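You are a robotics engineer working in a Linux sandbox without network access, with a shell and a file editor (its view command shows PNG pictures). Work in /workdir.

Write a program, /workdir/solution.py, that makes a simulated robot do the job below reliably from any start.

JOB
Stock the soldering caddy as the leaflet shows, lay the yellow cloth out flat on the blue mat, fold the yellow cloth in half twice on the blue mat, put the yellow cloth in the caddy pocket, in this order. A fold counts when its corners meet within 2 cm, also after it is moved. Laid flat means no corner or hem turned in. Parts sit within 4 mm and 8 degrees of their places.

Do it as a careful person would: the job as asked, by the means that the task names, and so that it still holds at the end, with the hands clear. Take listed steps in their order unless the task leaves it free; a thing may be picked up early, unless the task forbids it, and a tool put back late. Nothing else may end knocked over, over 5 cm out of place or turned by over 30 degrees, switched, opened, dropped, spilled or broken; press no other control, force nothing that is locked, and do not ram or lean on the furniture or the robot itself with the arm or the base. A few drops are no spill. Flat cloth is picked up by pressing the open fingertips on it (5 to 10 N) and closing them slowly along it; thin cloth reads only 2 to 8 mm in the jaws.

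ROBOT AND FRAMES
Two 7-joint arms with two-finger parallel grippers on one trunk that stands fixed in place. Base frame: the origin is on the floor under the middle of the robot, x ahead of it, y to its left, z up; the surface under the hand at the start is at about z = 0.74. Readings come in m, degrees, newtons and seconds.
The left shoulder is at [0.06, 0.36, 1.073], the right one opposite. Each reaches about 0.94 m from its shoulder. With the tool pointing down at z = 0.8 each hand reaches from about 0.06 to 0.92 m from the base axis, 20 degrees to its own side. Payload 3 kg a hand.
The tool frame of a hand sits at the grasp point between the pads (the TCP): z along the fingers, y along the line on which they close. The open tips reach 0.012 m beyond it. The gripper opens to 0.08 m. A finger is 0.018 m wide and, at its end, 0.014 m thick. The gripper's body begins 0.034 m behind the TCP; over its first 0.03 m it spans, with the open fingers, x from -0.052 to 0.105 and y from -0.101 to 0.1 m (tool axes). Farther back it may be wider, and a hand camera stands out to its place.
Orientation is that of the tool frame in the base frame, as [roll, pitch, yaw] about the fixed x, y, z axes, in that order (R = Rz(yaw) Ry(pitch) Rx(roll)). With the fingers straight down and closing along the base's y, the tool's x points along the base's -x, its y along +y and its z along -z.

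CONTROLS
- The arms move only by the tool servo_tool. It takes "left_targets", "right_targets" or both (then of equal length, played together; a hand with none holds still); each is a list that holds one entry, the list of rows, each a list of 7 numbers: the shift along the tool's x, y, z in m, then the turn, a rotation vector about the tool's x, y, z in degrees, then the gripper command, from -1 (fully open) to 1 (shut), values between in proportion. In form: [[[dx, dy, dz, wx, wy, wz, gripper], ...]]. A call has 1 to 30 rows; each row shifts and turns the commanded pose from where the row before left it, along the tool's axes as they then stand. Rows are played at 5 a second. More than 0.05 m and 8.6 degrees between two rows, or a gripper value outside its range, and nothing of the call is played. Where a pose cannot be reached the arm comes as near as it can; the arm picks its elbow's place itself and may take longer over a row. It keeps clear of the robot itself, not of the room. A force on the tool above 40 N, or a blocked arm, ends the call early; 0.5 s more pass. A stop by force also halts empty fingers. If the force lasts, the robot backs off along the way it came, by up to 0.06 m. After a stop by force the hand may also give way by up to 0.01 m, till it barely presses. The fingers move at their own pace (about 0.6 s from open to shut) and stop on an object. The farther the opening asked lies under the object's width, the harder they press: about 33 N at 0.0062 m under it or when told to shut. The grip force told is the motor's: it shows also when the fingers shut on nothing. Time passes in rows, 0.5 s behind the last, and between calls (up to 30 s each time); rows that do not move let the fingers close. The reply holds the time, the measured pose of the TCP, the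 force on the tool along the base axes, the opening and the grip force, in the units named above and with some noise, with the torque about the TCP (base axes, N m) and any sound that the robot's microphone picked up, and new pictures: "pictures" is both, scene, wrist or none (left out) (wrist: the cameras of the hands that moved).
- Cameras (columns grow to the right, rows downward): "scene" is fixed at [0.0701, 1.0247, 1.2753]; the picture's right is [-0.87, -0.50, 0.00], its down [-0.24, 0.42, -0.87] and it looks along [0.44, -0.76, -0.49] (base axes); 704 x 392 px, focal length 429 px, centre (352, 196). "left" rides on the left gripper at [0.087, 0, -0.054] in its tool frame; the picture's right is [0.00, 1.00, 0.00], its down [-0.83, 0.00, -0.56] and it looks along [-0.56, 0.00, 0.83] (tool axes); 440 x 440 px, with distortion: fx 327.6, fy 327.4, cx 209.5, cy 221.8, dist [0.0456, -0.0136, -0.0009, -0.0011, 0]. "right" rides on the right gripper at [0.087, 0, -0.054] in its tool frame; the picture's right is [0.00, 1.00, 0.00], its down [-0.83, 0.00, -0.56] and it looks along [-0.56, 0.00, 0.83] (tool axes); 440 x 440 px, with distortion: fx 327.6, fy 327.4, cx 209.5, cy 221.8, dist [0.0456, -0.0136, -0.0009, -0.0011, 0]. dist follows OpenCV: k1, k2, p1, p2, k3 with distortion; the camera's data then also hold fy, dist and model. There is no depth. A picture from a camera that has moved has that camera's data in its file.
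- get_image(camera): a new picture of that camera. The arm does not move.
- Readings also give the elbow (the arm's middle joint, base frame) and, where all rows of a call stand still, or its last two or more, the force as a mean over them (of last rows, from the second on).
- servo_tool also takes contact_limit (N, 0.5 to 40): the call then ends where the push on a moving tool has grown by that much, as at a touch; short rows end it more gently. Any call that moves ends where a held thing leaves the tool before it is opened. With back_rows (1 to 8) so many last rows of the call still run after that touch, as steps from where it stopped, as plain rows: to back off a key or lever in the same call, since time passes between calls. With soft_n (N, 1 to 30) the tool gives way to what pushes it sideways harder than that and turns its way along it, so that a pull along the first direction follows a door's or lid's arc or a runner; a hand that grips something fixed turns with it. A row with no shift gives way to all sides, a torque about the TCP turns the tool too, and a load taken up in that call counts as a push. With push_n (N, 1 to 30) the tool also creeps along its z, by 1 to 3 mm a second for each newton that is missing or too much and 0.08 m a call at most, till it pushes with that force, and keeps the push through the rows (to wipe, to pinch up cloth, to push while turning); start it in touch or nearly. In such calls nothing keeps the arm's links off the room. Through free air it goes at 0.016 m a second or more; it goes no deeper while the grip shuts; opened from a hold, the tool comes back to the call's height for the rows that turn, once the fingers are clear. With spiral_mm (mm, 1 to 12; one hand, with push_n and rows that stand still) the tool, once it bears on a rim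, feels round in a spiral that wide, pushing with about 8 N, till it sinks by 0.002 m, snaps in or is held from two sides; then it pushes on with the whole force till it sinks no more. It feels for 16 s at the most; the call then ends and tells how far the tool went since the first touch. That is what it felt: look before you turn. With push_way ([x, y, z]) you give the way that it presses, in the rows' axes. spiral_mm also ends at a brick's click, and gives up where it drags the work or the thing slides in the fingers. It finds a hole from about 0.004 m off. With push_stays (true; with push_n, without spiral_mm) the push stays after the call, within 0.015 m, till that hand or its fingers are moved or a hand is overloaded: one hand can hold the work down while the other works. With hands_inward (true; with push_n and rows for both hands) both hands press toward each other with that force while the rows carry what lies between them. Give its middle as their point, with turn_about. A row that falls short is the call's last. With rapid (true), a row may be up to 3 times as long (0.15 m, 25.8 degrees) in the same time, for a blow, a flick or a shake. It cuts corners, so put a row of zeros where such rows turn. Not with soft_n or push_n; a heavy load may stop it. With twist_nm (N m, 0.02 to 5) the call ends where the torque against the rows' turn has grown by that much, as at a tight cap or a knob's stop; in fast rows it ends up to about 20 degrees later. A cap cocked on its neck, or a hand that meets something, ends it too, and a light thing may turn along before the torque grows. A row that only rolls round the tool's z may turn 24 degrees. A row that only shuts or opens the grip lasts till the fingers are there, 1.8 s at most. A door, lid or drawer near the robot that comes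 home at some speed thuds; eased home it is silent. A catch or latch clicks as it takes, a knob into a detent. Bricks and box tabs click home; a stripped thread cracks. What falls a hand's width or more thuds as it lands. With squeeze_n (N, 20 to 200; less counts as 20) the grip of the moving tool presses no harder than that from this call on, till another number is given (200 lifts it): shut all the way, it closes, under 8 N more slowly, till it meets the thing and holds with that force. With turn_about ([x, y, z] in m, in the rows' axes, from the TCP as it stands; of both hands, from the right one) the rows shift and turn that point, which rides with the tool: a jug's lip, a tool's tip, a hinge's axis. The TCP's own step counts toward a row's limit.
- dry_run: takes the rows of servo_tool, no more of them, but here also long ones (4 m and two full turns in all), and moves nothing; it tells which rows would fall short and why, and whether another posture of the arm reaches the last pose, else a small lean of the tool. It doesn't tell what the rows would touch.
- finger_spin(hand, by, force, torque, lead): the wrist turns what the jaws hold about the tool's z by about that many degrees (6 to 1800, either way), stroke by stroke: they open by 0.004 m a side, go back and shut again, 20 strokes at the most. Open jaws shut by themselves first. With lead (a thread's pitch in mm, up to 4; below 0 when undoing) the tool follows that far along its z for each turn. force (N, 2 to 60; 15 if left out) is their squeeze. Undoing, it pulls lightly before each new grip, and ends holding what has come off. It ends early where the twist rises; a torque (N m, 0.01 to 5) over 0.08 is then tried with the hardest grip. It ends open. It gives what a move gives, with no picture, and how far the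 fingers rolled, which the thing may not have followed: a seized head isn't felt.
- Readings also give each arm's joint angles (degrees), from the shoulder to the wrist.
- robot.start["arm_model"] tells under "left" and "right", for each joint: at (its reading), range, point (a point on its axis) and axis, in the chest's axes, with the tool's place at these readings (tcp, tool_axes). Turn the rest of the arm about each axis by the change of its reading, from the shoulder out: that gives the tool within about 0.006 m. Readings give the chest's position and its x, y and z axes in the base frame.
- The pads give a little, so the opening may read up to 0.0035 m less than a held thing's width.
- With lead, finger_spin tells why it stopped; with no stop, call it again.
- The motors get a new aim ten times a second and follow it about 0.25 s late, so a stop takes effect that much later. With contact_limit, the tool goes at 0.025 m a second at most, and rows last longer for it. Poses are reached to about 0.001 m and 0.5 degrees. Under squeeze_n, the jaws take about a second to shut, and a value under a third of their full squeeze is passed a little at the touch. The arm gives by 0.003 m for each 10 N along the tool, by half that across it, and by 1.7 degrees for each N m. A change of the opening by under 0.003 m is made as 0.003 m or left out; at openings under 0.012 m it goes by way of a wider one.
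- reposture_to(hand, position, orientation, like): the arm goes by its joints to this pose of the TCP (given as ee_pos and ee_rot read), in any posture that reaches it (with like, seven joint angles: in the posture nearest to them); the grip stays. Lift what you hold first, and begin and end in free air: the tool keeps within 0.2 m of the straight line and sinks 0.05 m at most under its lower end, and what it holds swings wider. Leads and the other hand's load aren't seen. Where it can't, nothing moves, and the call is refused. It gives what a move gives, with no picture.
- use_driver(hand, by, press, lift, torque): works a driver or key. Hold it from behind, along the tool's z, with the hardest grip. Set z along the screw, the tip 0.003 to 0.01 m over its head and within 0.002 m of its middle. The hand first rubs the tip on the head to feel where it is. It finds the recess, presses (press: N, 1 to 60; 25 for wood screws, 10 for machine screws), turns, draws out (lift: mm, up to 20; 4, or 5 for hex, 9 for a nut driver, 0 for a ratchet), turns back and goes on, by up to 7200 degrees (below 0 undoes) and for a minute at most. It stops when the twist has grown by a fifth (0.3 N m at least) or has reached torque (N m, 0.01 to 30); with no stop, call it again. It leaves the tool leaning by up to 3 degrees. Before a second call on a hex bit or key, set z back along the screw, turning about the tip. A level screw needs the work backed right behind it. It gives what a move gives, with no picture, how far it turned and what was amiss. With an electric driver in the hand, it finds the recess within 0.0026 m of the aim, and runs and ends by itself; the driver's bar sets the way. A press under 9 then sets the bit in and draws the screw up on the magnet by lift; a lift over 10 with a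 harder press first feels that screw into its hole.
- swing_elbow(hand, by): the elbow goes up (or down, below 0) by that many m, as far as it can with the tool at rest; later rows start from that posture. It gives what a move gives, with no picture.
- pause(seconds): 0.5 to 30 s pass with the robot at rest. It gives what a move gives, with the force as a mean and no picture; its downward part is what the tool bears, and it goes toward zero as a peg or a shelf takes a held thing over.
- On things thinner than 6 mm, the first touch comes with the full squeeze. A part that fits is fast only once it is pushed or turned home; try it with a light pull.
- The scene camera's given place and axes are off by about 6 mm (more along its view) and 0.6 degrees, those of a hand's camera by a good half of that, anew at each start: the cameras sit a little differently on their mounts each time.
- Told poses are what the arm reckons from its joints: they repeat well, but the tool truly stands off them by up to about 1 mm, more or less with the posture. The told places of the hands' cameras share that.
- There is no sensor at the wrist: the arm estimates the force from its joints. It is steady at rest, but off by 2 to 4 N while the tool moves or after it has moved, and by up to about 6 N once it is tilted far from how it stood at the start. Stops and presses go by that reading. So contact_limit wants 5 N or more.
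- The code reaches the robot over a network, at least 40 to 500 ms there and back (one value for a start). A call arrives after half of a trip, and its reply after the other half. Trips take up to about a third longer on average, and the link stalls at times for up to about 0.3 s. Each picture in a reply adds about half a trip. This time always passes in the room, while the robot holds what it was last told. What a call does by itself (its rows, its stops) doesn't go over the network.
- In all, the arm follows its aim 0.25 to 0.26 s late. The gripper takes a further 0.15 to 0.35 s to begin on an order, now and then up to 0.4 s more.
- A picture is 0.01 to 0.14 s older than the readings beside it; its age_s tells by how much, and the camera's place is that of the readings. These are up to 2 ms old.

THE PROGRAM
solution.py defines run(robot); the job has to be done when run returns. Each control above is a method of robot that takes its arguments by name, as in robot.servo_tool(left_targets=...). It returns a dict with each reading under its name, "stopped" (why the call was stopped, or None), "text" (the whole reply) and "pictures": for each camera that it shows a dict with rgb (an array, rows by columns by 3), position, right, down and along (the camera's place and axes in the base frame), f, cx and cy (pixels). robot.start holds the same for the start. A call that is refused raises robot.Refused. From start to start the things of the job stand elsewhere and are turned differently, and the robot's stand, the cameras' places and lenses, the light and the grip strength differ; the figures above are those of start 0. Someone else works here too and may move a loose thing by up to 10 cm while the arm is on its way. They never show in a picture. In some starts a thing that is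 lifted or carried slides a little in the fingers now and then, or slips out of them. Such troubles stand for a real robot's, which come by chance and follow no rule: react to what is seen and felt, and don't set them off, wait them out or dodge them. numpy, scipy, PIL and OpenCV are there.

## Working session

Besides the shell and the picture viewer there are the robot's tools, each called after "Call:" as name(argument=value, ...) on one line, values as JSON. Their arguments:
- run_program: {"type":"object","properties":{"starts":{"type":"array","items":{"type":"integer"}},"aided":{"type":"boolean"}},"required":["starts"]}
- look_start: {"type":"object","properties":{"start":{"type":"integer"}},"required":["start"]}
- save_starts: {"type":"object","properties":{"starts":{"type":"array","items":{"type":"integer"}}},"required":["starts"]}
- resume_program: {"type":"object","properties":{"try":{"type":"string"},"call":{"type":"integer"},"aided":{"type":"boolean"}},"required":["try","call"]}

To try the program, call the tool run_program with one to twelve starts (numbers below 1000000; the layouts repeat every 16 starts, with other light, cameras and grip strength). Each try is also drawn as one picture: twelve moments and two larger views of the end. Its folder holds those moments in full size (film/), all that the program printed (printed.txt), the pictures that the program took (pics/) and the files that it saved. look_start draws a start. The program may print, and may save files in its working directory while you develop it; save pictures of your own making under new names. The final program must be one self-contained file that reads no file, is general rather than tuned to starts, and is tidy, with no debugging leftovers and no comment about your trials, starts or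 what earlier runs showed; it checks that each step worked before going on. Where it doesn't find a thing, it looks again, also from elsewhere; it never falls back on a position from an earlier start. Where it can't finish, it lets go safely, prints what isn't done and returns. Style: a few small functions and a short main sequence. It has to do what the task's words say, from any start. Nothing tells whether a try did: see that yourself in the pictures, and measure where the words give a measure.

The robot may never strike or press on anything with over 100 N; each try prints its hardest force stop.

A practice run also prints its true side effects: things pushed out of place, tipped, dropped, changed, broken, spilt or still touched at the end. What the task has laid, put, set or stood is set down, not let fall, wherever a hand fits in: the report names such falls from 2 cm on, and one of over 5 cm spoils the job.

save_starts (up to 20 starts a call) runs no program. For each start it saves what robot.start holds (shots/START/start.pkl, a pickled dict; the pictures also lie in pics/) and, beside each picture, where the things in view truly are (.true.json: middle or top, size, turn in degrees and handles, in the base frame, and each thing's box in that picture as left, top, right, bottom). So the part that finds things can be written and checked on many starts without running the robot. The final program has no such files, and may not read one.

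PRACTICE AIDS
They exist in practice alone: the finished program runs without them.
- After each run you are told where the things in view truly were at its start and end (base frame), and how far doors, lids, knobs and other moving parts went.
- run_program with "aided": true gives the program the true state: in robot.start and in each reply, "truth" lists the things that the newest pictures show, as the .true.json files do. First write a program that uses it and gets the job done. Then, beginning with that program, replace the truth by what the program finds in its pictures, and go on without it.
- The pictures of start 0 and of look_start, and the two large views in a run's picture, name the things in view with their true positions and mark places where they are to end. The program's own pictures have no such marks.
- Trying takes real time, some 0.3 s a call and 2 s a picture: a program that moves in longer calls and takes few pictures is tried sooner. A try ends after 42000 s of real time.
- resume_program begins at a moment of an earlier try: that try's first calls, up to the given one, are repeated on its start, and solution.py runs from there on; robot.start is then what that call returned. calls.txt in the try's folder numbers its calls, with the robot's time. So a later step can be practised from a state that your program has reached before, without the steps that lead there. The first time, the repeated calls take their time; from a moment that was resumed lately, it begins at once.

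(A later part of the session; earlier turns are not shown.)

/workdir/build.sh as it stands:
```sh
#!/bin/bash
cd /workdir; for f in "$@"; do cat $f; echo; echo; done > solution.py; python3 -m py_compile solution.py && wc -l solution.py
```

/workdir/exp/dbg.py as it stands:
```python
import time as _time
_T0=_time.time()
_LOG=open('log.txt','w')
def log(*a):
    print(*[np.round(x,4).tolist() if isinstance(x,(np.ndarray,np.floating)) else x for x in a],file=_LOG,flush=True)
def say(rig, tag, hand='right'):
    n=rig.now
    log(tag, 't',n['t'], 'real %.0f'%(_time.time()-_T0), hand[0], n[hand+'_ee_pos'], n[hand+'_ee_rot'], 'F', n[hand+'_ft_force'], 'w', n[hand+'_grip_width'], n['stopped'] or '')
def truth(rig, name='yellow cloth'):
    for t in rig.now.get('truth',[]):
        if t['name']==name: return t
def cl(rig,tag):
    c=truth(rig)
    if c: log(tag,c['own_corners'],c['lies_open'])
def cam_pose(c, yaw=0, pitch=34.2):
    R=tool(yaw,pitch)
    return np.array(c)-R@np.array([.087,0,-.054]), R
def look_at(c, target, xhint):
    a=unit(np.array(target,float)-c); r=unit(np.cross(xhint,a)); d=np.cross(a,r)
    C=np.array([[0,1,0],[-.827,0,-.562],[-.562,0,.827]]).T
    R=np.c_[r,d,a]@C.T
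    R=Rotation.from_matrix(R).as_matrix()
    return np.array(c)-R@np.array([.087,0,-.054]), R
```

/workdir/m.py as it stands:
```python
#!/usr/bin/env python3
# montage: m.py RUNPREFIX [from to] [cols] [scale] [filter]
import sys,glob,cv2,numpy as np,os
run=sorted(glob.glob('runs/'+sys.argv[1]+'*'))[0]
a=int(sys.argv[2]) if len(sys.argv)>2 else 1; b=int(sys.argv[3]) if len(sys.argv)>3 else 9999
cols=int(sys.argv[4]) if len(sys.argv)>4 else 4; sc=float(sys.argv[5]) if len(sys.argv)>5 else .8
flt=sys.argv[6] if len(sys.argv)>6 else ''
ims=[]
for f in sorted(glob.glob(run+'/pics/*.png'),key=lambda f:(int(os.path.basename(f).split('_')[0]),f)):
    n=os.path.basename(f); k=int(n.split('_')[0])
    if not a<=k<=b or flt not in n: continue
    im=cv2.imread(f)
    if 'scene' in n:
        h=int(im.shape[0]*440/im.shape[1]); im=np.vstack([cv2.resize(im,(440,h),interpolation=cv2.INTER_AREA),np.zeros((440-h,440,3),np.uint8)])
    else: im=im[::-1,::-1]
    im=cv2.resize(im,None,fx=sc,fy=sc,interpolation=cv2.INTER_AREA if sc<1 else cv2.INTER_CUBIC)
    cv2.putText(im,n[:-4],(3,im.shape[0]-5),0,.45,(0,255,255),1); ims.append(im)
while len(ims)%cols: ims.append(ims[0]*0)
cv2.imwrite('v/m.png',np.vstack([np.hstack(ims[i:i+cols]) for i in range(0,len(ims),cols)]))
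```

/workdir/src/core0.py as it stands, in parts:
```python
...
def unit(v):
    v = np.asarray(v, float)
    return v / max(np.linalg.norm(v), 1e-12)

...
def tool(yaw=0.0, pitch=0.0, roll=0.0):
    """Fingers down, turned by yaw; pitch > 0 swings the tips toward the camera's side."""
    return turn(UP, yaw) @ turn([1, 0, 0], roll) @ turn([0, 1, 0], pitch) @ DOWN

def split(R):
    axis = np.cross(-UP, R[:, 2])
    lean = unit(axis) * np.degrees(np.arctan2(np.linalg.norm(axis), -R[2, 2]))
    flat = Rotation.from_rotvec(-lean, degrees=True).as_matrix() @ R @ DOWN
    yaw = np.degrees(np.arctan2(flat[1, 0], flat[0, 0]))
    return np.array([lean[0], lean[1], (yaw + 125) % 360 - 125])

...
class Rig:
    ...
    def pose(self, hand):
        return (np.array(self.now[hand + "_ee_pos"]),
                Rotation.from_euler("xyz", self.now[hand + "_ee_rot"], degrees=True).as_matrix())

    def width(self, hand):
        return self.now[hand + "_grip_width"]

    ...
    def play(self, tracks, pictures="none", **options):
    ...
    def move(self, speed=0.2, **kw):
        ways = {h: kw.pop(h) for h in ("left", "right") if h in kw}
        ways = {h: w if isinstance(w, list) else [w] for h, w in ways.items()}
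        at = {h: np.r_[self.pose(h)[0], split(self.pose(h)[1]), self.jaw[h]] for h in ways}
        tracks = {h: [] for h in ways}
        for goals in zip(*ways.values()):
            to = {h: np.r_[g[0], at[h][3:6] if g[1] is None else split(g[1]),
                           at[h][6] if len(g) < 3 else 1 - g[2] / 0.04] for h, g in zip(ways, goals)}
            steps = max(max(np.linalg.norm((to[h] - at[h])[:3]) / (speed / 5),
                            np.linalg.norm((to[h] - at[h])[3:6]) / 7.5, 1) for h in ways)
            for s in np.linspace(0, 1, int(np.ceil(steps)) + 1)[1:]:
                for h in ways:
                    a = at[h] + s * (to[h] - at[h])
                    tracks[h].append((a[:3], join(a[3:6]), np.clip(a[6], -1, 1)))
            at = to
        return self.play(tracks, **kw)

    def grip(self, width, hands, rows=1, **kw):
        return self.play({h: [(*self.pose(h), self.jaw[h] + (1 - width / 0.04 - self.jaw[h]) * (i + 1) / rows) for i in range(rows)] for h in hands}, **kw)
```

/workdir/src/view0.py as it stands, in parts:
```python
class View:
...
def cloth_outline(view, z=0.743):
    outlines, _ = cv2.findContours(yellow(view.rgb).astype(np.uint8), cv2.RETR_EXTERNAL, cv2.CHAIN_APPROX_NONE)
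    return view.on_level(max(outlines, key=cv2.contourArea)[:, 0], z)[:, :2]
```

Call:
run_program(starts=[0])

```text
start 0: the program ran to its end; ended at 21 s after 54 calls; force stops 0; side effects: none; picture: runs/005_start0/film.png
truly, at the start (base frame, m): cleaner bottle middle [0.698, 0.386, 0.796], turned -94.0 degrees; flux bottle middle [0.765, 0.28, 0.78], turned 42.0 degrees; solder paste jar middle [0.619, 0.386, 0.772], turned -90.0 degrees; solder tube middle [0.535, 0.329, 0.789], turned -87.0 degrees; tip tinner pot middle [0.555, 0.386, 0.767], turned -90.0 degrees; solder mask bottle middle [0.407, 0.283, 0.752], turned 90.0 degrees; swab box middle [0.486, 0.417, 0.788], turned 84.0 degrees; braid box middle [0.491, 0.32, 0.776], turned -90.0 degrees; yellow cloth middle [0.544, -0.3, 0.756], its own corners [[0.636, -0.247, 0.742], [0.602, -0.327, 0.741], [0.504, -0.332, 0.741], [0.467, -0.223, 0.741]], 32% lying open; blue mat top [0.795, 0.095, 0.74], turned 90.0 degrees; caddy pocket top [0.585, 0.041, 0.754], turned -90.0 degrees; soldering caddy middle [0.585, 0.104, 0.761], turned -90.0 degrees; caddy board middle [0.585, 0.17, 0.75], turned -90.0 degrees; caddy leaflet middle [0.909, -0.014, 0.873], turned -92.0 degrees
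truly, at the end (base frame, m): cleaner bottle middle [0.698, 0.386, 0.796], turned -94.0 degrees; flux bottle middle [0.765, 0.28, 0.78], turned 42.0 degrees; solder paste jar middle [0.619, 0.386, 0.772], turned -90.0 degrees; solder tube middle [0.535, 0.329, 0.789], turned -87.0 degrees; tip tinner pot middle [0.555, 0.386, 0.767], turned -90.0 degrees; solder mask bottle middle [0.407, 0.283, 0.752], turned 90.0 degrees; swab box middle [0.486, 0.417, 0.788], turned 84.0 degrees; braid box middle [0.491, 0.32, 0.776], turned -90.0 degrees; yellow cloth middle [0.544, -0.3, 0.756], its own corners [[0.636, -0.247, 0.742], [0.602, -0.327, 0.741], [0.504, -0.332, 0.741], [0.467, -0.223, 0.741]], 32% lying open; blue mat top [0.795, 0.095, 0.74], turned 90.0 degrees; caddy pocket top [0.585, 0.041, 0.754], turned -90.0 degrees; soldering caddy middle [0.585, 0.104, 0.761], turned -90.0 degrees; caddy board middle [0.585, 0.17, 0.75], turned -90.0 degrees; caddy leaflet middle [0.909, -0.014, 0.873], turned -92.0 degrees
truly, parts that move: brown carton left bottom flap turns from 90 (shut) to 0 (open) degrees: 0 at the start, 0 to 0 on the way, 0 at the end; brown carton left wall turns from 90 (shut) to 0 (open) degrees: 2 at the start, 2 to 2 on the way, 2 at the end; brown carton front bottom flap turns from 90 (shut) to 0 (open) degrees: 0 at the start, 0 to 0 on the way, 0 at the end
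```

```bash
cd /workdir; cut -c1-330 runs/005*/log.txt | head -48; ./m.py 005 1 99 3 1.2 left
```

```text
right 0.2 0 0 right hand would fall short: row 2, 3 (row 2: joint 4 at its end (1 is at the shoulder); short by 0.116 m and 0.0 degrees; no clear posture reaches the last pose from here) [1.0]
right 0.2 90 0 right hand would fall short: row 2, 3 (row 2: joint 2, 4 at its end (1 is at the shoulder); short by 0.115 m and 21.0 degrees; no clear posture reaches the last pose from here) [0.7]
right 0.2 -90 0 right hand would fall short: row 2, 3 (row 2: joint 2, 4 at its end (1 is at the shoulder); short by 0.115 m and 21.0 degrees; no clear posture reaches the last pose from here) [0.7]
right 0.2 180 0 right hand would fall short: row 2, 3 (row 2: joint 4 at its end (1 is at the shoulder); short by 0.118 m and 42.0 degrees; no clear posture reaches the last pose from here; it does with the tool turned by [-21.0, 21.0, 0.0] degrees about the base axes) [0.9]
right 0.2 0 30 right hand would fall short: row 3 (row 3: the arm would meet the robot's body; short by 0.024 m and 0.0 degrees; no clear posture reaches the last pose from here; it does with the tool turned by [-9.0, 11.0, 5.0] degrees about the base axes) [0.9]
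right 0.2 0 -20 right hand would fall short: row 2, 3 (row 2: the arm would meet the robot's body; short by 0.191 m and 0.0 degrees; no clear posture reaches the last pose from here) [0.9]
right 0.23 0 0 right hand would fall short: row 2, 3 (row 2: joint 2, 4 at its end (1 is at the shoulder); short by 0.085 m and 0.0 degrees; no clear posture reaches the last pose from here; it does with the tool turned by [-21.0, 21.0, 0.0] degrees about the base axes) [1.0]
right 0.23 90 0 right hand would fall short: row 2, 3 (row 2: the arm would meet the robot's body; short by 0.104 m and 21.0 degrees; no clear posture reaches the last pose from here; it does with the tool turned by [0.0, 30.0, 0.0] degrees about the base axes) [0.7]
right 0.23 -90 0 right hand would fall short: row 2, 3 (row 2: joint 2, 4 at its end (1 is at the shoulder); short by 0.085 m and 17.0 degrees; no clear posture reaches the last pose from here; it does with the tool turned by [0.0, 30.0, 0.0] degrees about the base axes) [0.7]
right 0.23 180 0 right hand would fall short: row 2, 3 (row 2: joint 2, 4 at its end (1 is at the shoulder); short by 0.085 m and 35.0 degrees; another posture of the arm reaches the last pose) [0.9]
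right 0.23 0 30 every row is in reach [0.9]
right 0.23 0 -20 right hand would fall short: row 2, 3 (row 2: the arm would meet the robot's body; short by 0.161 m and 0.0 degrees; no clear posture reaches the last pose from here) [0.7]
right 0.26 0 0 right hand would fall short: row 2, 3 (row 2: joint 4 at its end (1 is at the shoulder); short by 0.057 m and 0.0 degrees; no clear posture reaches the last pose from here; it does with the tool turned by [-11.0, 11.0, 0.0] degrees about the base axes) [0.7]
right 0.26 90 0 right hand would fall short: row 2, 3 (row 2: the arm would meet the robot's body; short by 0.074 m and 18.0 degrees; no clear posture reaches the last pose from here; it does with the tool turned by [-11.0, 11.0, 0.0] degrees about the base axes) [0.9]
right 0.26 -90 0 right hand would fall short: row 2, 3 (row 2: joint 2, 4 at its end (1 is at the shoulder); short by 0.055 m and 13.0 degrees; no clear posture reaches the last pose from here; it does with the tool turned by [0.0, 15.0, 0.0] degrees about the base axes) [0.7]
right 0.26 180 0 right hand would fall short: row 2, 3 (row 2: joint 2, 4 at its end (1 is at the shoulder); short by 0.055 m and 26.0 degrees; another posture of the arm reaches the last pose) [0.9]
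right 0.26 0 30 every row is in reach [0.2]
right 0.26 0 -20 right hand would fall short: row 2, 3 (row 2: joint 4 at its end (1 is at the shoulder); short by 0.118 m and 0.0 degrees; no clear posture reaches the last pose from here; it does with the tool turned by [0.0, 30.0, 0.0] degrees about the base axes) [0.7]
right 0.29 0 0 right hand would fall short: row 2, 3 (row 2: joint 4 at its end (1 is at the shoulder); short by 0.026 m and 0.0 degrees; another posture of the arm reaches the last pose) [0.7]
right 0.29 90 0 right hand would fall short: row 2, 3 (row 2: joint 2, 4 at its end (1 is at the shoulder); short by 0.025 m and 7.0 degrees; another posture of the arm reaches the last pose) [0.7]
right 0.29 -90 0 right hand would fall short: row 2, 3 (row 2: joint 2, 4 at its end (1 is at the shoulder); short by 0.025 m and 7.0 degrees; another posture of the arm reaches the last pose) [0.7]
right 0.29 180 0 right hand would fall short: row 2, 3 (row 2: joint 4, 7 at its end (1 is at the shoulder); short by 0.032 m and 17.0 degrees; another posture of the arm reaches the last pose) [1.3]
right 0.29 0 30 every row is in reach [0.3]
right 0.29 0 -20 right hand would fall short: row 2, 3 (row 2: joint 4 at its end (1 is at the shoulder); short by 0.088 m and 0.0 degrees; another posture of the arm reaches the last pose) [1.0]
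right 0.32 0 0 every row is in reach [0.7]
right 0.32 90 0 every row is in reach [0.7]
right 0.32 -90 0 every row is in reach [0.7]
right 0.32 180 0 right hand would fall short: row 2, 3 (row 2: the arm would meet the robot's body; short by 0.013 m and 9.0 degrees; another posture of the arm reaches the last pose) [1.1]
right 0.32 0 30 every row is in reach [0.2]
right 0.32 0 -20 right hand would fall short: row 2, 3 (row 2: the arm would meet the robot's body; short by 0.07 m and 0.0 degrees; another posture of the arm reaches the last pose) [0.6]
left 0.76 0 0 every row is in reach [0.3]
left 0.76 -37 -15 every row is in reach [0.3]
left 0.76 90 0 every row is in reach [0.3]
left 0.79 0 0 every row is in reach [0.3]
left 0.79 -37 -15 every row is in reach [0.3]
left 0.79 90 0 every row is in reach [0.3]
left 0.82 0 0 left hand would fall short: row 2, 3 (row 2: the arm is stretched; short by 0.012 m and 0.0 degrees; no clear posture reaches the last pose from here; it does with the tool turned by [-21.0, -21.0, 0.0] degrees about the base axes) [1.2]
left 0.82 -37 -15 every row is in reach [0.4]
left 0.82 90 0 left hand would fall short: row 2, 3 (row 2: joint 7 at its end (1 is at the shoulder); short by 0.013 m and 0.0 degrees; no clear posture reaches the last pose from here; it does with the tool turned by [-21.0, -21.0, 0.0] degrees about the base axes) [1.3]
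left 0.85 0 0 left hand would fall short: row 2, 3 (row 2: the arm is stretched; short by 0.043 m and 0.0 degrees; no clear posture reaches the last pose from here) [1.1]
left 0.85 -37 -15 left hand would fall short: row 3 (row 3: the arm is stretched; short by 0.021 m and 0.0 degrees; no clear posture reaches the last pose from here) [1.0]
left 0.85 90 0 left hand would fall short: row 2, 3 (row 2: joint 7 at its end (1 is at the shoulder); short by 0.044 m and 0.0 degrees; no clear posture reaches the last pose from here) [1.1]
t: 2.6
left_ee_pos: [0.4501, 0.5004, 1.0498]
left_ee_rot: [-179.9, 0.1, -179.9]
left_ft_force: [0.0, -0.9, 0.0]
left_ft_torque: [0.14, 0.05, 0.12]
left_grip_width: 0.08
```

View /workdir/v/m.png

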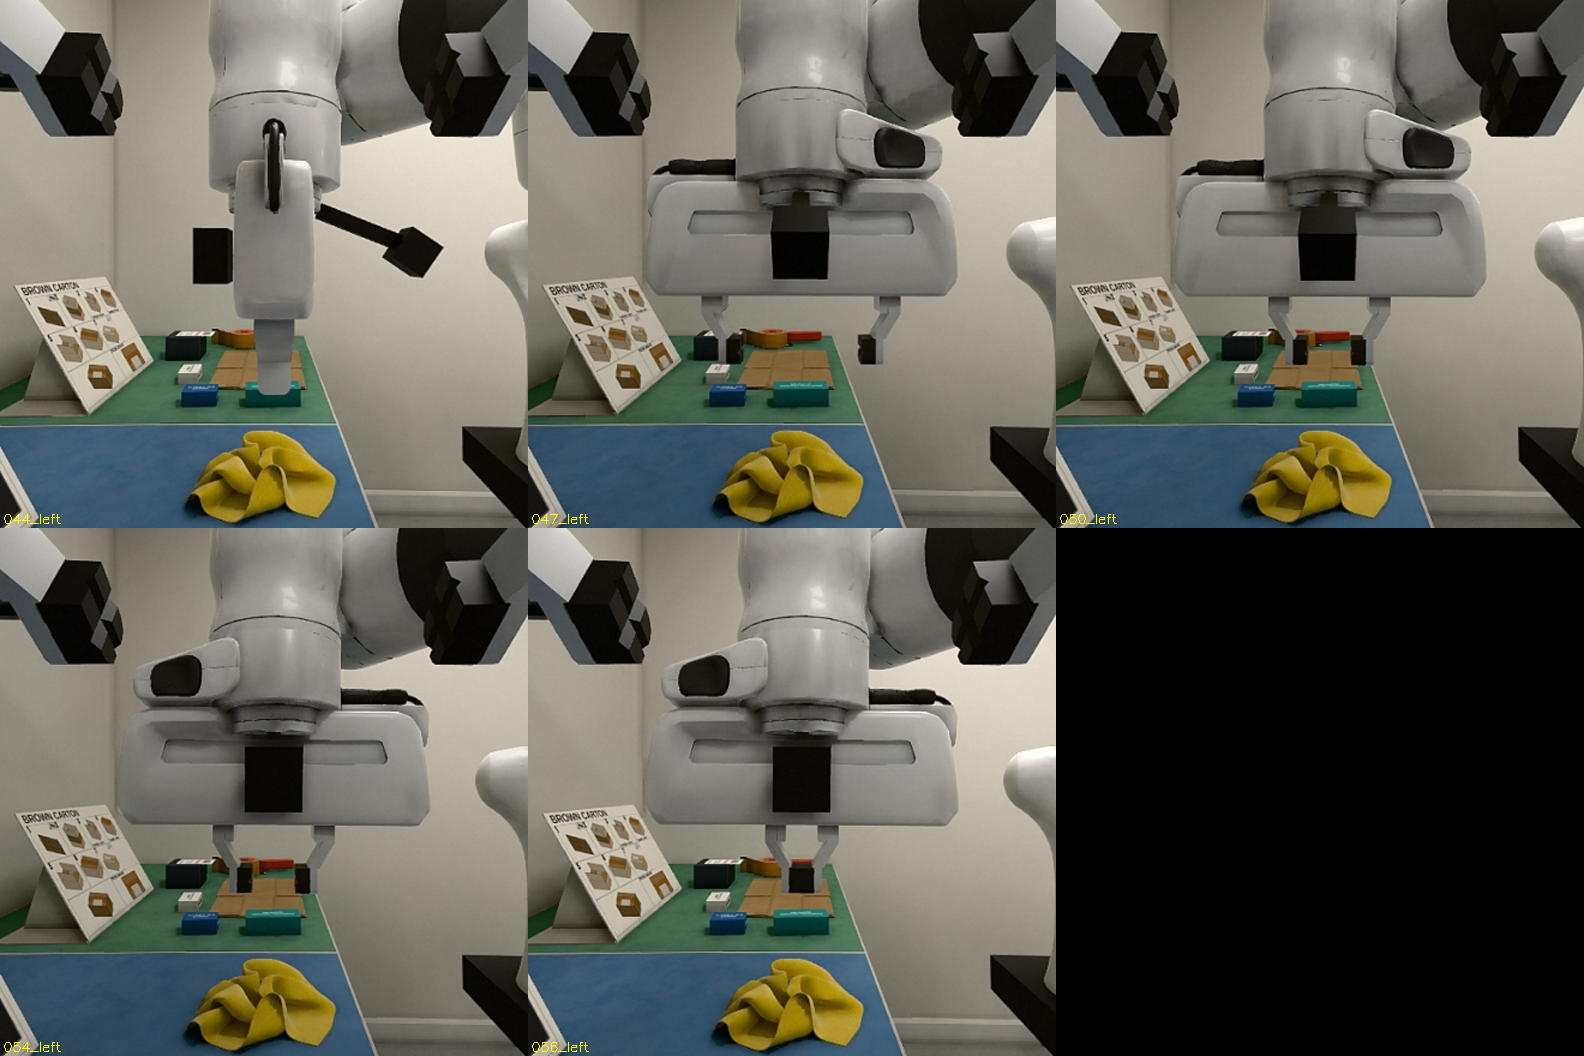

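```bash
cd /workdir
python3 - <<'EOF'
s=open('/workdir/src/core0.py').read()
s=s.replace('''def split(R):
    axis''','''SHOULDER = {"left": np.array([0.06, 0.36]), "right": np.array([0.06, -0.36])}

def heading(v):
    return np.degrees(np.arctan2(v[1], v[0]))

def toward(degrees):
    return np.array([np.cos(np.radians(degrees)), np.sin(np.radians(degrees))])

def easy_yaw(hand, p):
    return heading(np.asarray(p)[:2] - SHOULDER[hand]) + (-45 if hand == "left" else 45)

def nearest(angle, to, period=360):
    return to + (angle - to + period / 2) % period - period / 2

def split(hand, p, R):
    axis''').replace("np.array([lean[0], lean[1], (yaw + 125) % 360 - 125])","np.r_[p, lean[:2], nearest(yaw, easy_yaw(hand, p))]")
s=s.replace("np.r_[self.pose(h)[0], split(self.pose(h)[1]), self.jaw[h]]","np.r_[split(h, *self.pose(h)), self.jaw[h]]")
s=s.replace("np.r_[g[0], at[h][3:6] if g[1] is None else split(g[1]),","np.r_[np.r_[g[0], at[h][3:6]] if g[1] is None else split(h, *g[:2]),")
open('/workdir/src/core0.py','w').write(s)
EOF
cat > exp/e4.py <<'EOF'
L=.30; MAT=.74
def at(xy,z): return np.array([xy[0],xy[1],MAT+z])
def resample(o,step=.002):
    o=np.r_[o,o[:1]]; s=np.r_[0,np.cumsum(np.linalg.norm(np.diff(o,axis=0),axis=1))]
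    t=np.arange(0,s[-1],step); o=np.c_[np.interp(t,s,o[:,0]),np.interp(t,s,o[:,1])]
    area=np.sum(o[:,0]*np.roll(o[:,1],-1)-o[:,1]*np.roll(o[:,0],-1))/2
    return (o if area>0 else o[::-1]),abs(area)
def tips(o):
    a=np.roll(o,16,0)-o; b=np.roll(o,-16,0)-o
    ang=np.degrees(np.arctan2(b[:,0]*a[:,1]-b[:,1]*a[:,0],(a*b).sum(1)))%360
    idx=np.nonzero((ang==ndimage.minimum_filter1d(ang,15,mode='wrap'))&(ang<155))[0]
    return [(o[i],ang[i],unit(unit(a[i])+unit(b[i]))) for i in idx]
def reach(h,p):
    return .27<np.linalg.norm(p-SHOULDER[h])<.80
def edges(o,left_axis):
    T=tips(o); out=[]
    for (p,a,_),(q,b,_) in itertools.permutations(T,2):
        l=np.linalg.norm(q-p); e=(q-p)/l; n=np.array([-e[1],e[0]])
        bulge=-((o-p)@n).min()
        if not .22<l<.37 or bulge>.035: continue
        cost=abs(l-L)/.02+max(a-90,(90-a)/3)/20+max(b-90,(90-b)/3)/20+bulge/.015
        P,Q=p+e*.018+n*.012,q-e*.018+n*.012
        if (P-Q)@left_axis<0: P,Q=Q,P
        if reach('left',P) and reach('right',Q): out.append((cost,P,Q,n,l,a,b))
    return sorted(out,key=lambda x:x[0])
def pinch(rig,grips):
    rig.move(speed=.24,**{h:[(at(p,.1),tool(y),.05),(at(p,.022),None)] for h,(p,y) in grips.items()})
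    rig.play({h:[(*rig.pose(h),j) for j in np.r_[[-.25]*4,np.linspace(-.25,1,8)[1:]]] for h in grips},push_n=8,pictures='wrist')
    for h in grips: say(rig,'shut',h)
    return all(rig.width(h)>.001 for h in grips)
def look(rig,B):
    ways=dict(right=B['over']+(.08,))
    ways['left']=(at([B['x0']+.2,B['ye']+.2],.3),tool(-60),.08)
    rig.move(speed=.24,**ways); rig.now=rig.now|{}
    r=rig.robot.get_image(camera='right'); 
    if 'truth' in r: rig.now['truth']=r['truth']
    cl(rig,'state')
    return resample(cloth_outline(View(r['pictures']['right'])))
def let_go(rig,hands,d):
    rig.grip(.02,hands)
    rig.move(**{h:[(rig.pose(h)[0]+[*d*.02,.004],None),(rig.pose(h)[0]+[*d*.03,.08],None)] for h in hands})
def sweep(rig,B,p,inw):
    g=p+inw*.014
    if not pinch(rig,{'right':(g,nearest(heading(inw)+90,easy_yaw('right',g)-25,180))}): return let_go(rig,['right'],inw*0)
    a=np.array([B['x0']+.05,B['ye']-.04]); b=np.array([B['x0']+.40,B['ye']-.33]); d=unit(b-a)
    rig.move(right=[(at(g,.2),None),(at(a,.42),tool(heading(d)+90)),(at(b-d*.04,.04),None),(at(b,.022),None)],speed=.2)
    say(rig,'swept'); let_go(rig,['right'],d)
def spread(rig,B,P,Q,n):
    u=B['u']; v=np.array([-u[1],u[0]]); e=heading(P-Q); half=np.linalg.norm(P-Q)/2
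    if not pinch(rig,{'left':(P,e-180),'right':(Q,e)}): return let_go(rig,['left','right'],u*0)
    near=B['corner']-v*L/2+u*.022; m0=(P+Q)/2; e1=heading(v); far=near+u*.27
    path=[(m0+n*.03,.12,e)]+[(m0+(far-m0)*s,.12+.23*min(1,s*1.5),e+(e1-e)*s) for s in (.33,.66,1)]+[(far+u*.02,.31,e1),(near+u*.03,.04,e1),(near,.02,e1)]
    rig.move(speed=.18,left=[(at(m+toward(a)*half,z),tool(a-180)) for m,z,a in path],right=[(at(m-toward(a)*half,z),tool(a)) for m,z,a in path],pictures='wrist')
    say(rig,'spread'); say(rig,'spread','left'); let_go(rig,['left','right'],-u)
def run(robot):
    rig=Rig(robot)
    allt={t['name']:t for t in robot.start['truth']}
    bx,by,_=allt['caddy board']['centre']; x0=bx-.185; ye=by-.25
    B=dict(x0=x0,ye=ye,over=cam_pose([x0+.25,ye-.2,1.22],0,34),u=toward(12),corner=np.array([x0+.025,ye-.095]))
    sweeps=0
    for k in range(6):
        o,area=look(rig,B); E=edges(o,toward(125)); log('area',area/L**2,[(round(e[0],1),round(e[4],3),round(e[5]),round(e[6])) for e in E[:3]])
        if area>.97*L**2: break
        if k==5: break
        if E and E[0][0]<6:
            log('SPREAD',E[0][1],E[0][2]); spread(rig,B,*E[0][1:4])
        else:
            m=o.mean(0); T=[t for t in tips(o) if reach('right',t[0])]
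            end=np.array([x0+.40,ye-.33])
            p,a,inw=max(T,key=(lambda t: np.linalg.norm(t[0]-end)-t[1]*.0005) if sweeps else (lambda t: np.linalg.norm(t[0]-m)-abs(t[1]-85)*.001))
            log('SWEEP',p,a); sweep(rig,B,p,inw); sweeps+=1
    say(rig,'end')
EOF
./build.sh src/core0.py src/view0.py exp/dbg.py exp/e4.py
```

```text
232 solution.py
```

Call:
run_program(starts=[0,2,5,6,8,12], aided=true)

```text
start 0: the program ran to its end; ended at 86 s after 34 calls; force stops 1, the hardest at 51 N; side effects: none; picture: runs/006_start0/film.png
truly, at the start (base frame, m): cleaner bottle middle [0.698, 0.386, 0.796], turned -94.0 degrees; flux bottle middle [0.765, 0.28, 0.78], turned 42.0 degrees; solder paste jar middle [0.619, 0.386, 0.772], turned -90.0 degrees; solder tube middle [0.535, 0.329, 0.789], turned -87.0 degrees; tip tinner pot middle [0.555, 0.386, 0.767], turned -90.0 degrees; solder mask bottle middle [0.407, 0.283, 0.752], turned 90.0 degrees; swab box middle [0.486, 0.417, 0.788], turned 84.0 degrees; braid box middle [0.491, 0.32, 0.776], turned -90.0 degrees; yellow cloth middle [0.544, -0.3, 0.756], its own corners [[0.636, -0.247, 0.742], [0.602, -0.327, 0.741], [0.504, -0.332, 0.741], [0.467, -0.223, 0.741]], 32% lying open; blue mat top [0.795, 0.095, 0.74], turned 90.0 degrees; caddy pocket top [0.585, 0.041, 0.754], turned -90.0 degrees; soldering caddy middle [0.585, 0.104, 0.761], turned -90.0 degrees; caddy board middle [0.585, 0.17, 0.75], turned -90.0 degrees; caddy leaflet middle [0.909, -0.014, 0.873], turned -92.0 degrees
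truly, at the end (base frame, m): cleaner bottle middle [0.698, 0.386, 0.796], turned -94.0 degrees; flux bottle middle [0.765, 0.28, 0.78], turned 42.0 degrees; solder paste jar middle [0.619, 0.386, 0.772], turned -90.0 degrees; solder tube middle [0.535, 0.329, 0.789], turned -87.0 degrees; tip tinner pot middle [0.555, 0.386, 0.767], turned -90.0 degrees; solder mask bottle middle [0.407, 0.283, 0.752], turned 90.0 degrees; swab box middle [0.486, 0.417, 0.788], turned 84.0 degrees; braid box middle [0.491, 0.32, 0.776], turned -90.0 degrees; yellow cloth middle [0.683, -0.307, 0.751], its own corners [[0.71, -0.308, 0.745], [0.719, -0.45, 0.741], [0.595, -0.258, 0.741], [0.62, -0.158, 0.76]], 42% lying open; blue mat top [0.795, 0.095, 0.74], turned 90.0 degrees; caddy pocket top [0.585, 0.041, 0.754], turned -90.0 degrees; soldering caddy middle [0.585, 0.104, 0.761], turned -90.0 degrees; caddy board middle [0.585, 0.17, 0.75], turned -90.0 degrees; caddy leaflet middle [0.909, -0.014, 0.873], turned -92.0 degrees

start 2: the program ran to its end; ended at 101 s after 38 calls; force stops 0; side effects: none; picture: runs/006_start2/film.png
truly, at the start (base frame, m): cleaner bottle middle [0.662, 0.561, 0.796], turned 57.0 degrees; flux bottle middle [0.697, 0.436, 0.78], turned -138.0 degrees; solder paste jar middle [0.571, 0.524, 0.772], turned -102.0 degrees; solder tube middle [0.462, 0.589, 0.779], turned 14.0 degrees; tip tinner pot middle [0.505, 0.536, 0.767], turned -90.0 degrees; solder mask bottle middle [0.591, 0.586, 0.776], turned 178.0 degrees; swab box middle [0.417, 0.637, 0.752], turned 169.0 degrees; braid box middle [0.359, 0.456, 0.749], turned 122.0 degrees; yellow cloth middle [0.565, -0.078, 0.758], its own corners [[0.669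, -0.064, 0.745], [0.614, -0.122, 0.741], [0.529, -0.1, 0.741], [0.509, 0.001, 0.741]], 29% lying open; blue mat top [0.745, 0.245, 0.74], turned 90.0 degrees; caddy pocket top [0.535, 0.191, 0.754], turned -90.0 degrees; soldering caddy middle [0.535, 0.254, 0.761], turned -90.0 degrees; caddy board middle [0.535, 0.32, 0.75], turned -90.0 degrees; caddy leaflet middle [0.862, 0.332, 0.873], turned -91.0 degrees
truly, at the end (base frame, m): cleaner bottle middle [0.662, 0.561, 0.796], turned 57.0 degrees; flux bottle middle [0.697, 0.436, 0.78], turned -138.0 degrees; solder paste jar middle [0.571, 0.524, 0.772], turned -102.0 degrees; solder tube middle [0.462, 0.589, 0.779], turned 14.0 degrees; tip tinner pot middle [0.505, 0.536, 0.767], turned -90.0 degrees; solder mask bottle middle [0.591, 0.586, 0.776], turned 178.0 degrees; swab box middle [0.417, 0.637, 0.752], turned 169.0 degrees; braid box middle [0.359, 0.456, 0.749], turned 122.0 degrees; yellow cloth middle [0.548, -0.139, 0.743], its own corners [[0.658, 0.032, 0.741], [0.386, -0.037, 0.741], [0.437, -0.297, 0.741], [0.691, -0.242, 0.755]], 92% lying open; blue mat top [0.745, 0.245, 0.74], turned 90.0 degrees; caddy pocket top [0.535, 0.191, 0.754], turned -90.0 degrees; soldering caddy middle [0.535, 0.254, 0.761], turned -90.0 degrees; caddy board middle [0.535, 0.32, 0.75], turned -90.0 degrees; caddy leaflet middle [0.862, 0.332, 0.873], turned -91.0 degrees
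truly, parts that move: brown carton left wall turns from 90 (shut) to 0 (open) degrees: 2 at the start, 2 to 2 on the way, 2 at the end; brown carton left bottom flap turns from 90 (shut) to 0 (open) degrees: 0 at the start, 0 to 0 on the way, 0 at the end; brown carton left top flap turns from 90 (shut) to 0 (open) degrees: 0 at the start, 0 to 0 on the way, 0 at the end; brown carton front bottom flap turns from 90 (shut) to 0 (open) degrees: 0 at the start, 0 to 0 on the way, 0 at the end

start 5: the program ran to its end; ended at 105 s after 36 calls; force stops 1, the hardest at 48 N; side effects: none; picture: runs/006_start5/film.png
truly, at the start (base frame, m): cleaner bottle middle [0.585, 0.415, 0.796], turned -73.0 degrees; flux bottle middle [0.634, 0.287, 0.78], turned 59.0 degrees; solder paste jar middle [0.483, 0.384, 0.772], turned -107.0 degrees; solder tube middle [0.386, 0.319, 0.789], turned -96.0 degrees; tip tinner pot middle [0.334, 0.278, 0.763], turned -179.0 degrees; solder mask bottle middle [0.54, 0.324, 0.786], turned -116.0 degrees; swab box middle [0.38, 0.496, 0.761], turned 19.0 degrees; braid box middle [0.356, 0.384, 0.776], turned -178.0 degrees; yellow cloth middle [0.423, -0.243, 0.759], its own corners [[0.526, -0.217, 0.741], [0.47, -0.289, 0.741], [0.378, -0.267, 0.741], [0.434, -0.158, 0.785]], 27% lying open; blue mat top [0.695, 0.095, 0.74], turned 90.0 degrees; caddy pocket top [0.485, 0.041, 0.754], turned -90.0 degrees; soldering caddy middle [0.485, 0.104, 0.761], turned -90.0 degrees; caddy board middle [0.485, 0.17, 0.75], turned -90.0 degrees; caddy leaflet middle [0.821, 0.151, 0.873], turned -98.0 degrees
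truly, at the end (base frame, m): cleaner bottle middle [0.585, 0.415, 0.796], turned -73.0 degrees; flux bottle middle [0.634, 0.287, 0.78], turned 59.0 degrees; solder paste jar middle [0.483, 0.384, 0.772], turned -107.0 degrees; solder tube middle [0.386, 0.319, 0.789], turned -96.0 degrees; tip tinner pot middle [0.334, 0.278, 0.763], turned -179.0 degrees; solder mask bottle middle [0.54, 0.324, 0.786], turned -116.0 degrees; swab box middle [0.38, 0.496, 0.761], turned 19.0 degrees; braid box middle [0.356, 0.384, 0.776], turned -178.0 degrees; yellow cloth middle [0.562, -0.383, 0.75], its own corners [[0.578, -0.309, 0.741], [0.651, -0.395, 0.782], [0.417, -0.453, 0.754], [0.647, -0.482, 0.741]], 44% lying open; blue mat top [0.695, 0.095, 0.74], turned 90.0 degrees; caddy pocket top [0.485, 0.041, 0.754], turned -90.0 degrees; soldering caddy middle [0.485, 0.104, 0.761], turned -90.0 degrees; caddy board middle [0.485, 0.17, 0.75], turned -90.0 degrees; caddy leaflet middle [0.821, 0.151, 0.873], turned -98.0 degrees
truly, parts that move: brown carton left bottom flap turns from 90 (shut) to 0 (open) degrees: 0 at the start, 0 to 0 on the way, 0 at the end; brown carton left wall turns from 90 (shut) to 0 (open) degrees: 2 at the start, 2 to 2 on the way, 2 at the end; brown carton left top flap turns from 90 (shut) to 0 (open) degrees: 0 at the start, 0 to 0 on the way, 0 at the end

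start 6: the program ran to its end; ended at 97 s after 35 calls; force stops 1, the hardest at 69 N; side effects: none; picture: runs/006_start6/film.png
truly, at the start (base frame, m): cleaner bottle middle [0.717, 0.423, 0.76], turned -42.0 degrees; flux bottle middle [0.688, 0.24, 0.78], turned 131.0 degrees; solder paste jar middle [0.372, 0.405, 0.757], turned -141.0 degrees; solder tube middle [0.61, 0.346, 0.789], turned 146.0 degrees; tip tinner pot middle [0.572, 0.274, 0.767], turned 154.0 degrees; solder mask bottle middle [0.484, 0.261, 0.786], turned -13.0 degrees; swab box middle [0.529, 0.35, 0.788], turned -70.0 degrees; braid box middle [0.476, 0.35, 0.776], turned -70.0 degrees; yellow cloth middle [0.498, -0.24, 0.76], its own corners [[0.6, -0.232, 0.742], [0.534, -0.287, 0.741], [0.444, -0.23, 0.741], [0.542, -0.165, 0.749]], 24% lying open; blue mat top [0.745, 0.045, 0.74], turned 90.0 degrees; caddy pocket top [0.535, -0.009, 0.754], turned -90.0 degrees; soldering caddy middle [0.535, 0.054, 0.761], turned -90.0 degrees; caddy board middle [0.535, 0.12, 0.75], turned -90.0 degrees; caddy leaflet middle [0.87, 0.01, 0.873], turned -92.0 degrees
truly, at the end (base frame, m): cleaner bottle middle [0.717, 0.423, 0.76], turned -42.0 degrees; flux bottle middle [0.688, 0.24, 0.78], turned 131.0 degrees; solder paste jar middle [0.372, 0.405, 0.757], turned -141.0 degrees; solder tube middle [0.61, 0.346, 0.789], turned 146.0 degrees; tip tinner pot middle [0.572, 0.274, 0.767], turned 154.0 degrees; solder mask bottle middle [0.484, 0.261, 0.786], turned -13.0 degrees; swab box middle [0.529, 0.35, 0.788], turned -70.0 degrees; braid box middle [0.476, 0.35, 0.776], turned -70.0 degrees; yellow cloth middle [0.619, -0.327, 0.75], its own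 corners [[0.751, -0.463, 0.765], [0.539, -0.35, 0.741], [0.512, -0.17, 0.748], [0.59, -0.242, 0.741]], 39% lying open; blue mat top [0.745, 0.045, 0.74], turned 90.0 degrees; caddy pocket top [0.535, -0.009, 0.754], turned -90.0 degrees; soldering caddy middle [0.535, 0.054, 0.761], turned -90.0 degrees; caddy board middle [0.535, 0.12, 0.75], turned -90.0 degrees; caddy leaflet middle [0.87, 0.01, 0.873], turned -92.0 degrees

start 8: the program ran to its end; ended at 123 s after 37 calls; force stops 3, the hardest at 129 N; side effects: none; picture: runs/006_start8/film.png
truly, at the start (base frame, m): cleaner bottle middle [0.539, 0.45, 0.796], turned 8.0 degrees; flux bottle middle [0.589, 0.323, 0.78], turned 11.0 degrees; solder paste jar middle [0.375, 0.45, 0.772], turned 70.0 degrees; solder tube middle [0.449, 0.485, 0.779], turned -25.0 degrees; tip tinner pot middle [0.49, 0.373, 0.767], turned -20.0 degrees; solder mask bottle middle [0.256, 0.371, 0.752], turned -89.0 degrees; swab box middle [0.391, 0.367, 0.788], turned 5.0 degrees; braid box middle [0.262, 0.426, 0.749], turned 95.0 degrees; yellow cloth middle [0.496, -0.202, 0.757], its own corners [[0.587, -0.156, 0.749], [0.549, -0.227, 0.741], [0.441, -0.249, 0.741], [0.394, -0.144, 0.741]], 25% lying open; blue mat top [0.645, 0.145, 0.74], turned 90.0 degrees; caddy pocket top [0.435, 0.091, 0.754], turned -90.0 degrees; soldering caddy middle [0.435, 0.154, 0.761], turned -90.0 degrees; caddy board middle [0.435, 0.22, 0.75], turned -90.0 degrees; caddy leaflet middle [0.751, 0.06, 0.873], turned -98.0 degrees
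truly, at the end (base frame, m): cleaner bottle middle [0.539, 0.45, 0.796], turned 8.0 degrees; flux bottle middle [0.589, 0.323, 0.78], turned 11.0 degrees; solder paste jar middle [0.375, 0.45, 0.772], turned 70.0 degrees; solder tube middle [0.449, 0.485, 0.779], turned -25.0 degrees; tip tinner pot middle [0.49, 0.373, 0.767], turned -20.0 degrees; solder mask bottle middle [0.256, 0.371, 0.752], turned -89.0 degrees; swab box middle [0.391, 0.367, 0.788], turned 5.0 degrees; braid box middle [0.262, 0.426, 0.749], turned 95.0 degrees; yellow cloth middle [0.404, -0.242, 0.744], its own corners [[0.368, -0.145, 0.751], [0.425, -0.07, 0.741], [0.591, -0.304, 0.743], [0.329, -0.416, 0.748]], 74% lying open; blue mat top [0.645, 0.145, 0.74], turned 90.0 degrees; caddy pocket top [0.435, 0.091, 0.754], turned -90.0 degrees; soldering caddy middle [0.435, 0.154, 0.761], turned -90.0 degrees; caddy board middle [0.435, 0.22, 0.75], turned -90.0 degrees; caddy leaflet middle [0.754, 0.061, 0.873], turned -98.0 degrees
truly, parts that move: brown carton left bottom flap turns from 90 (shut) to 0 (open) degrees: 0 at the start, 0 to 0 on the way, 0 at the end; brown carton left wall turns from 90 (shut) to 0 (open) degrees: 2 at the start, 2 to 2 on the way, 2 at the end; brown carton left top flap turns from 90 (shut) to 0 (open) degrees: 0 at the start, 0 to 0 on the way, 0 at the end

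start 12: the program ran to its end; ended at 128 s after 40 calls; force stops 0; side effects: none; picture: runs/006_start12/film.png
truly, at the start (base frame, m): cleaner bottle middle [0.518, 0.394, 0.796], turned 91.0 degrees; flux bottle middle [0.674, 0.235, 0.76], turned 77.0 degrees; solder paste jar middle [0.454, 0.368, 0.772], turned 30.0 degrees; solder tube middle [0.339, 0.251, 0.779], turned -178.0 degrees; tip tinner pot middle [0.448, 0.439, 0.763], turned -122.0 degrees; solder mask bottle middle [0.303, 0.367, 0.752], turned 90.0 degrees; swab box middle [0.357, 0.486, 0.752], turned -13.0 degrees; braid box middle [0.391, 0.32, 0.776], turned -90.0 degrees; yellow cloth middle [0.419, -0.247, 0.758], its own corners [[0.525, -0.221, 0.741], [0.464, -0.294, 0.741], [0.392, -0.264, 0.741], [0.363, -0.153, 0.741]], 29% lying open; blue mat top [0.695, 0.095, 0.74], turned 90.0 degrees; caddy pocket top [0.485, 0.041, 0.754], turned -90.0 degrees; caddy leaflet middle [0.8, 0.062, 0.873], turned -90.0 degrees; soldering caddy middle [0.485, 0.104, 0.761], turned -90.0 degrees; caddy board middle [0.485, 0.17, 0.75], turned -90.0 degrees
truly, at the end (base frame, m): cleaner bottle middle [0.518, 0.394, 0.796], turned 91.0 degrees; flux bottle middle [0.674, 0.235, 0.76], turned 77.0 degrees; solder paste jar middle [0.454, 0.368, 0.772], turned 30.0 degrees; solder tube middle [0.339, 0.251, 0.779], turned -178.0 degrees; tip tinner pot middle [0.448, 0.439, 0.763], turned -122.0 degrees; solder mask bottle middle [0.303, 0.367, 0.752], turned 90.0 degrees; swab box middle [0.357, 0.486, 0.752], turned -13.0 degrees; braid box middle [0.391, 0.32, 0.776], turned -90.0 degrees; yellow cloth middle [0.461, -0.318, 0.746], its own corners [[0.51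, -0.43, 0.742], [0.38, -0.316, 0.751], [0.333, -0.163, 0.748], [0.617, -0.232, 0.741]], 64% lying open; blue mat top [0.695, 0.095, 0.74], turned 90.0 degrees; caddy pocket top [0.485, 0.041, 0.754], turned -90.0 degrees; soldering caddy middle [0.485, 0.104, 0.761], turned -90.0 degrees; caddy board middle [0.485, 0.17, 0.75], turned -90.0 degrees; caddy leaflet middle [0.8, 0.062, 0.873], turned -90.0 degrees
```

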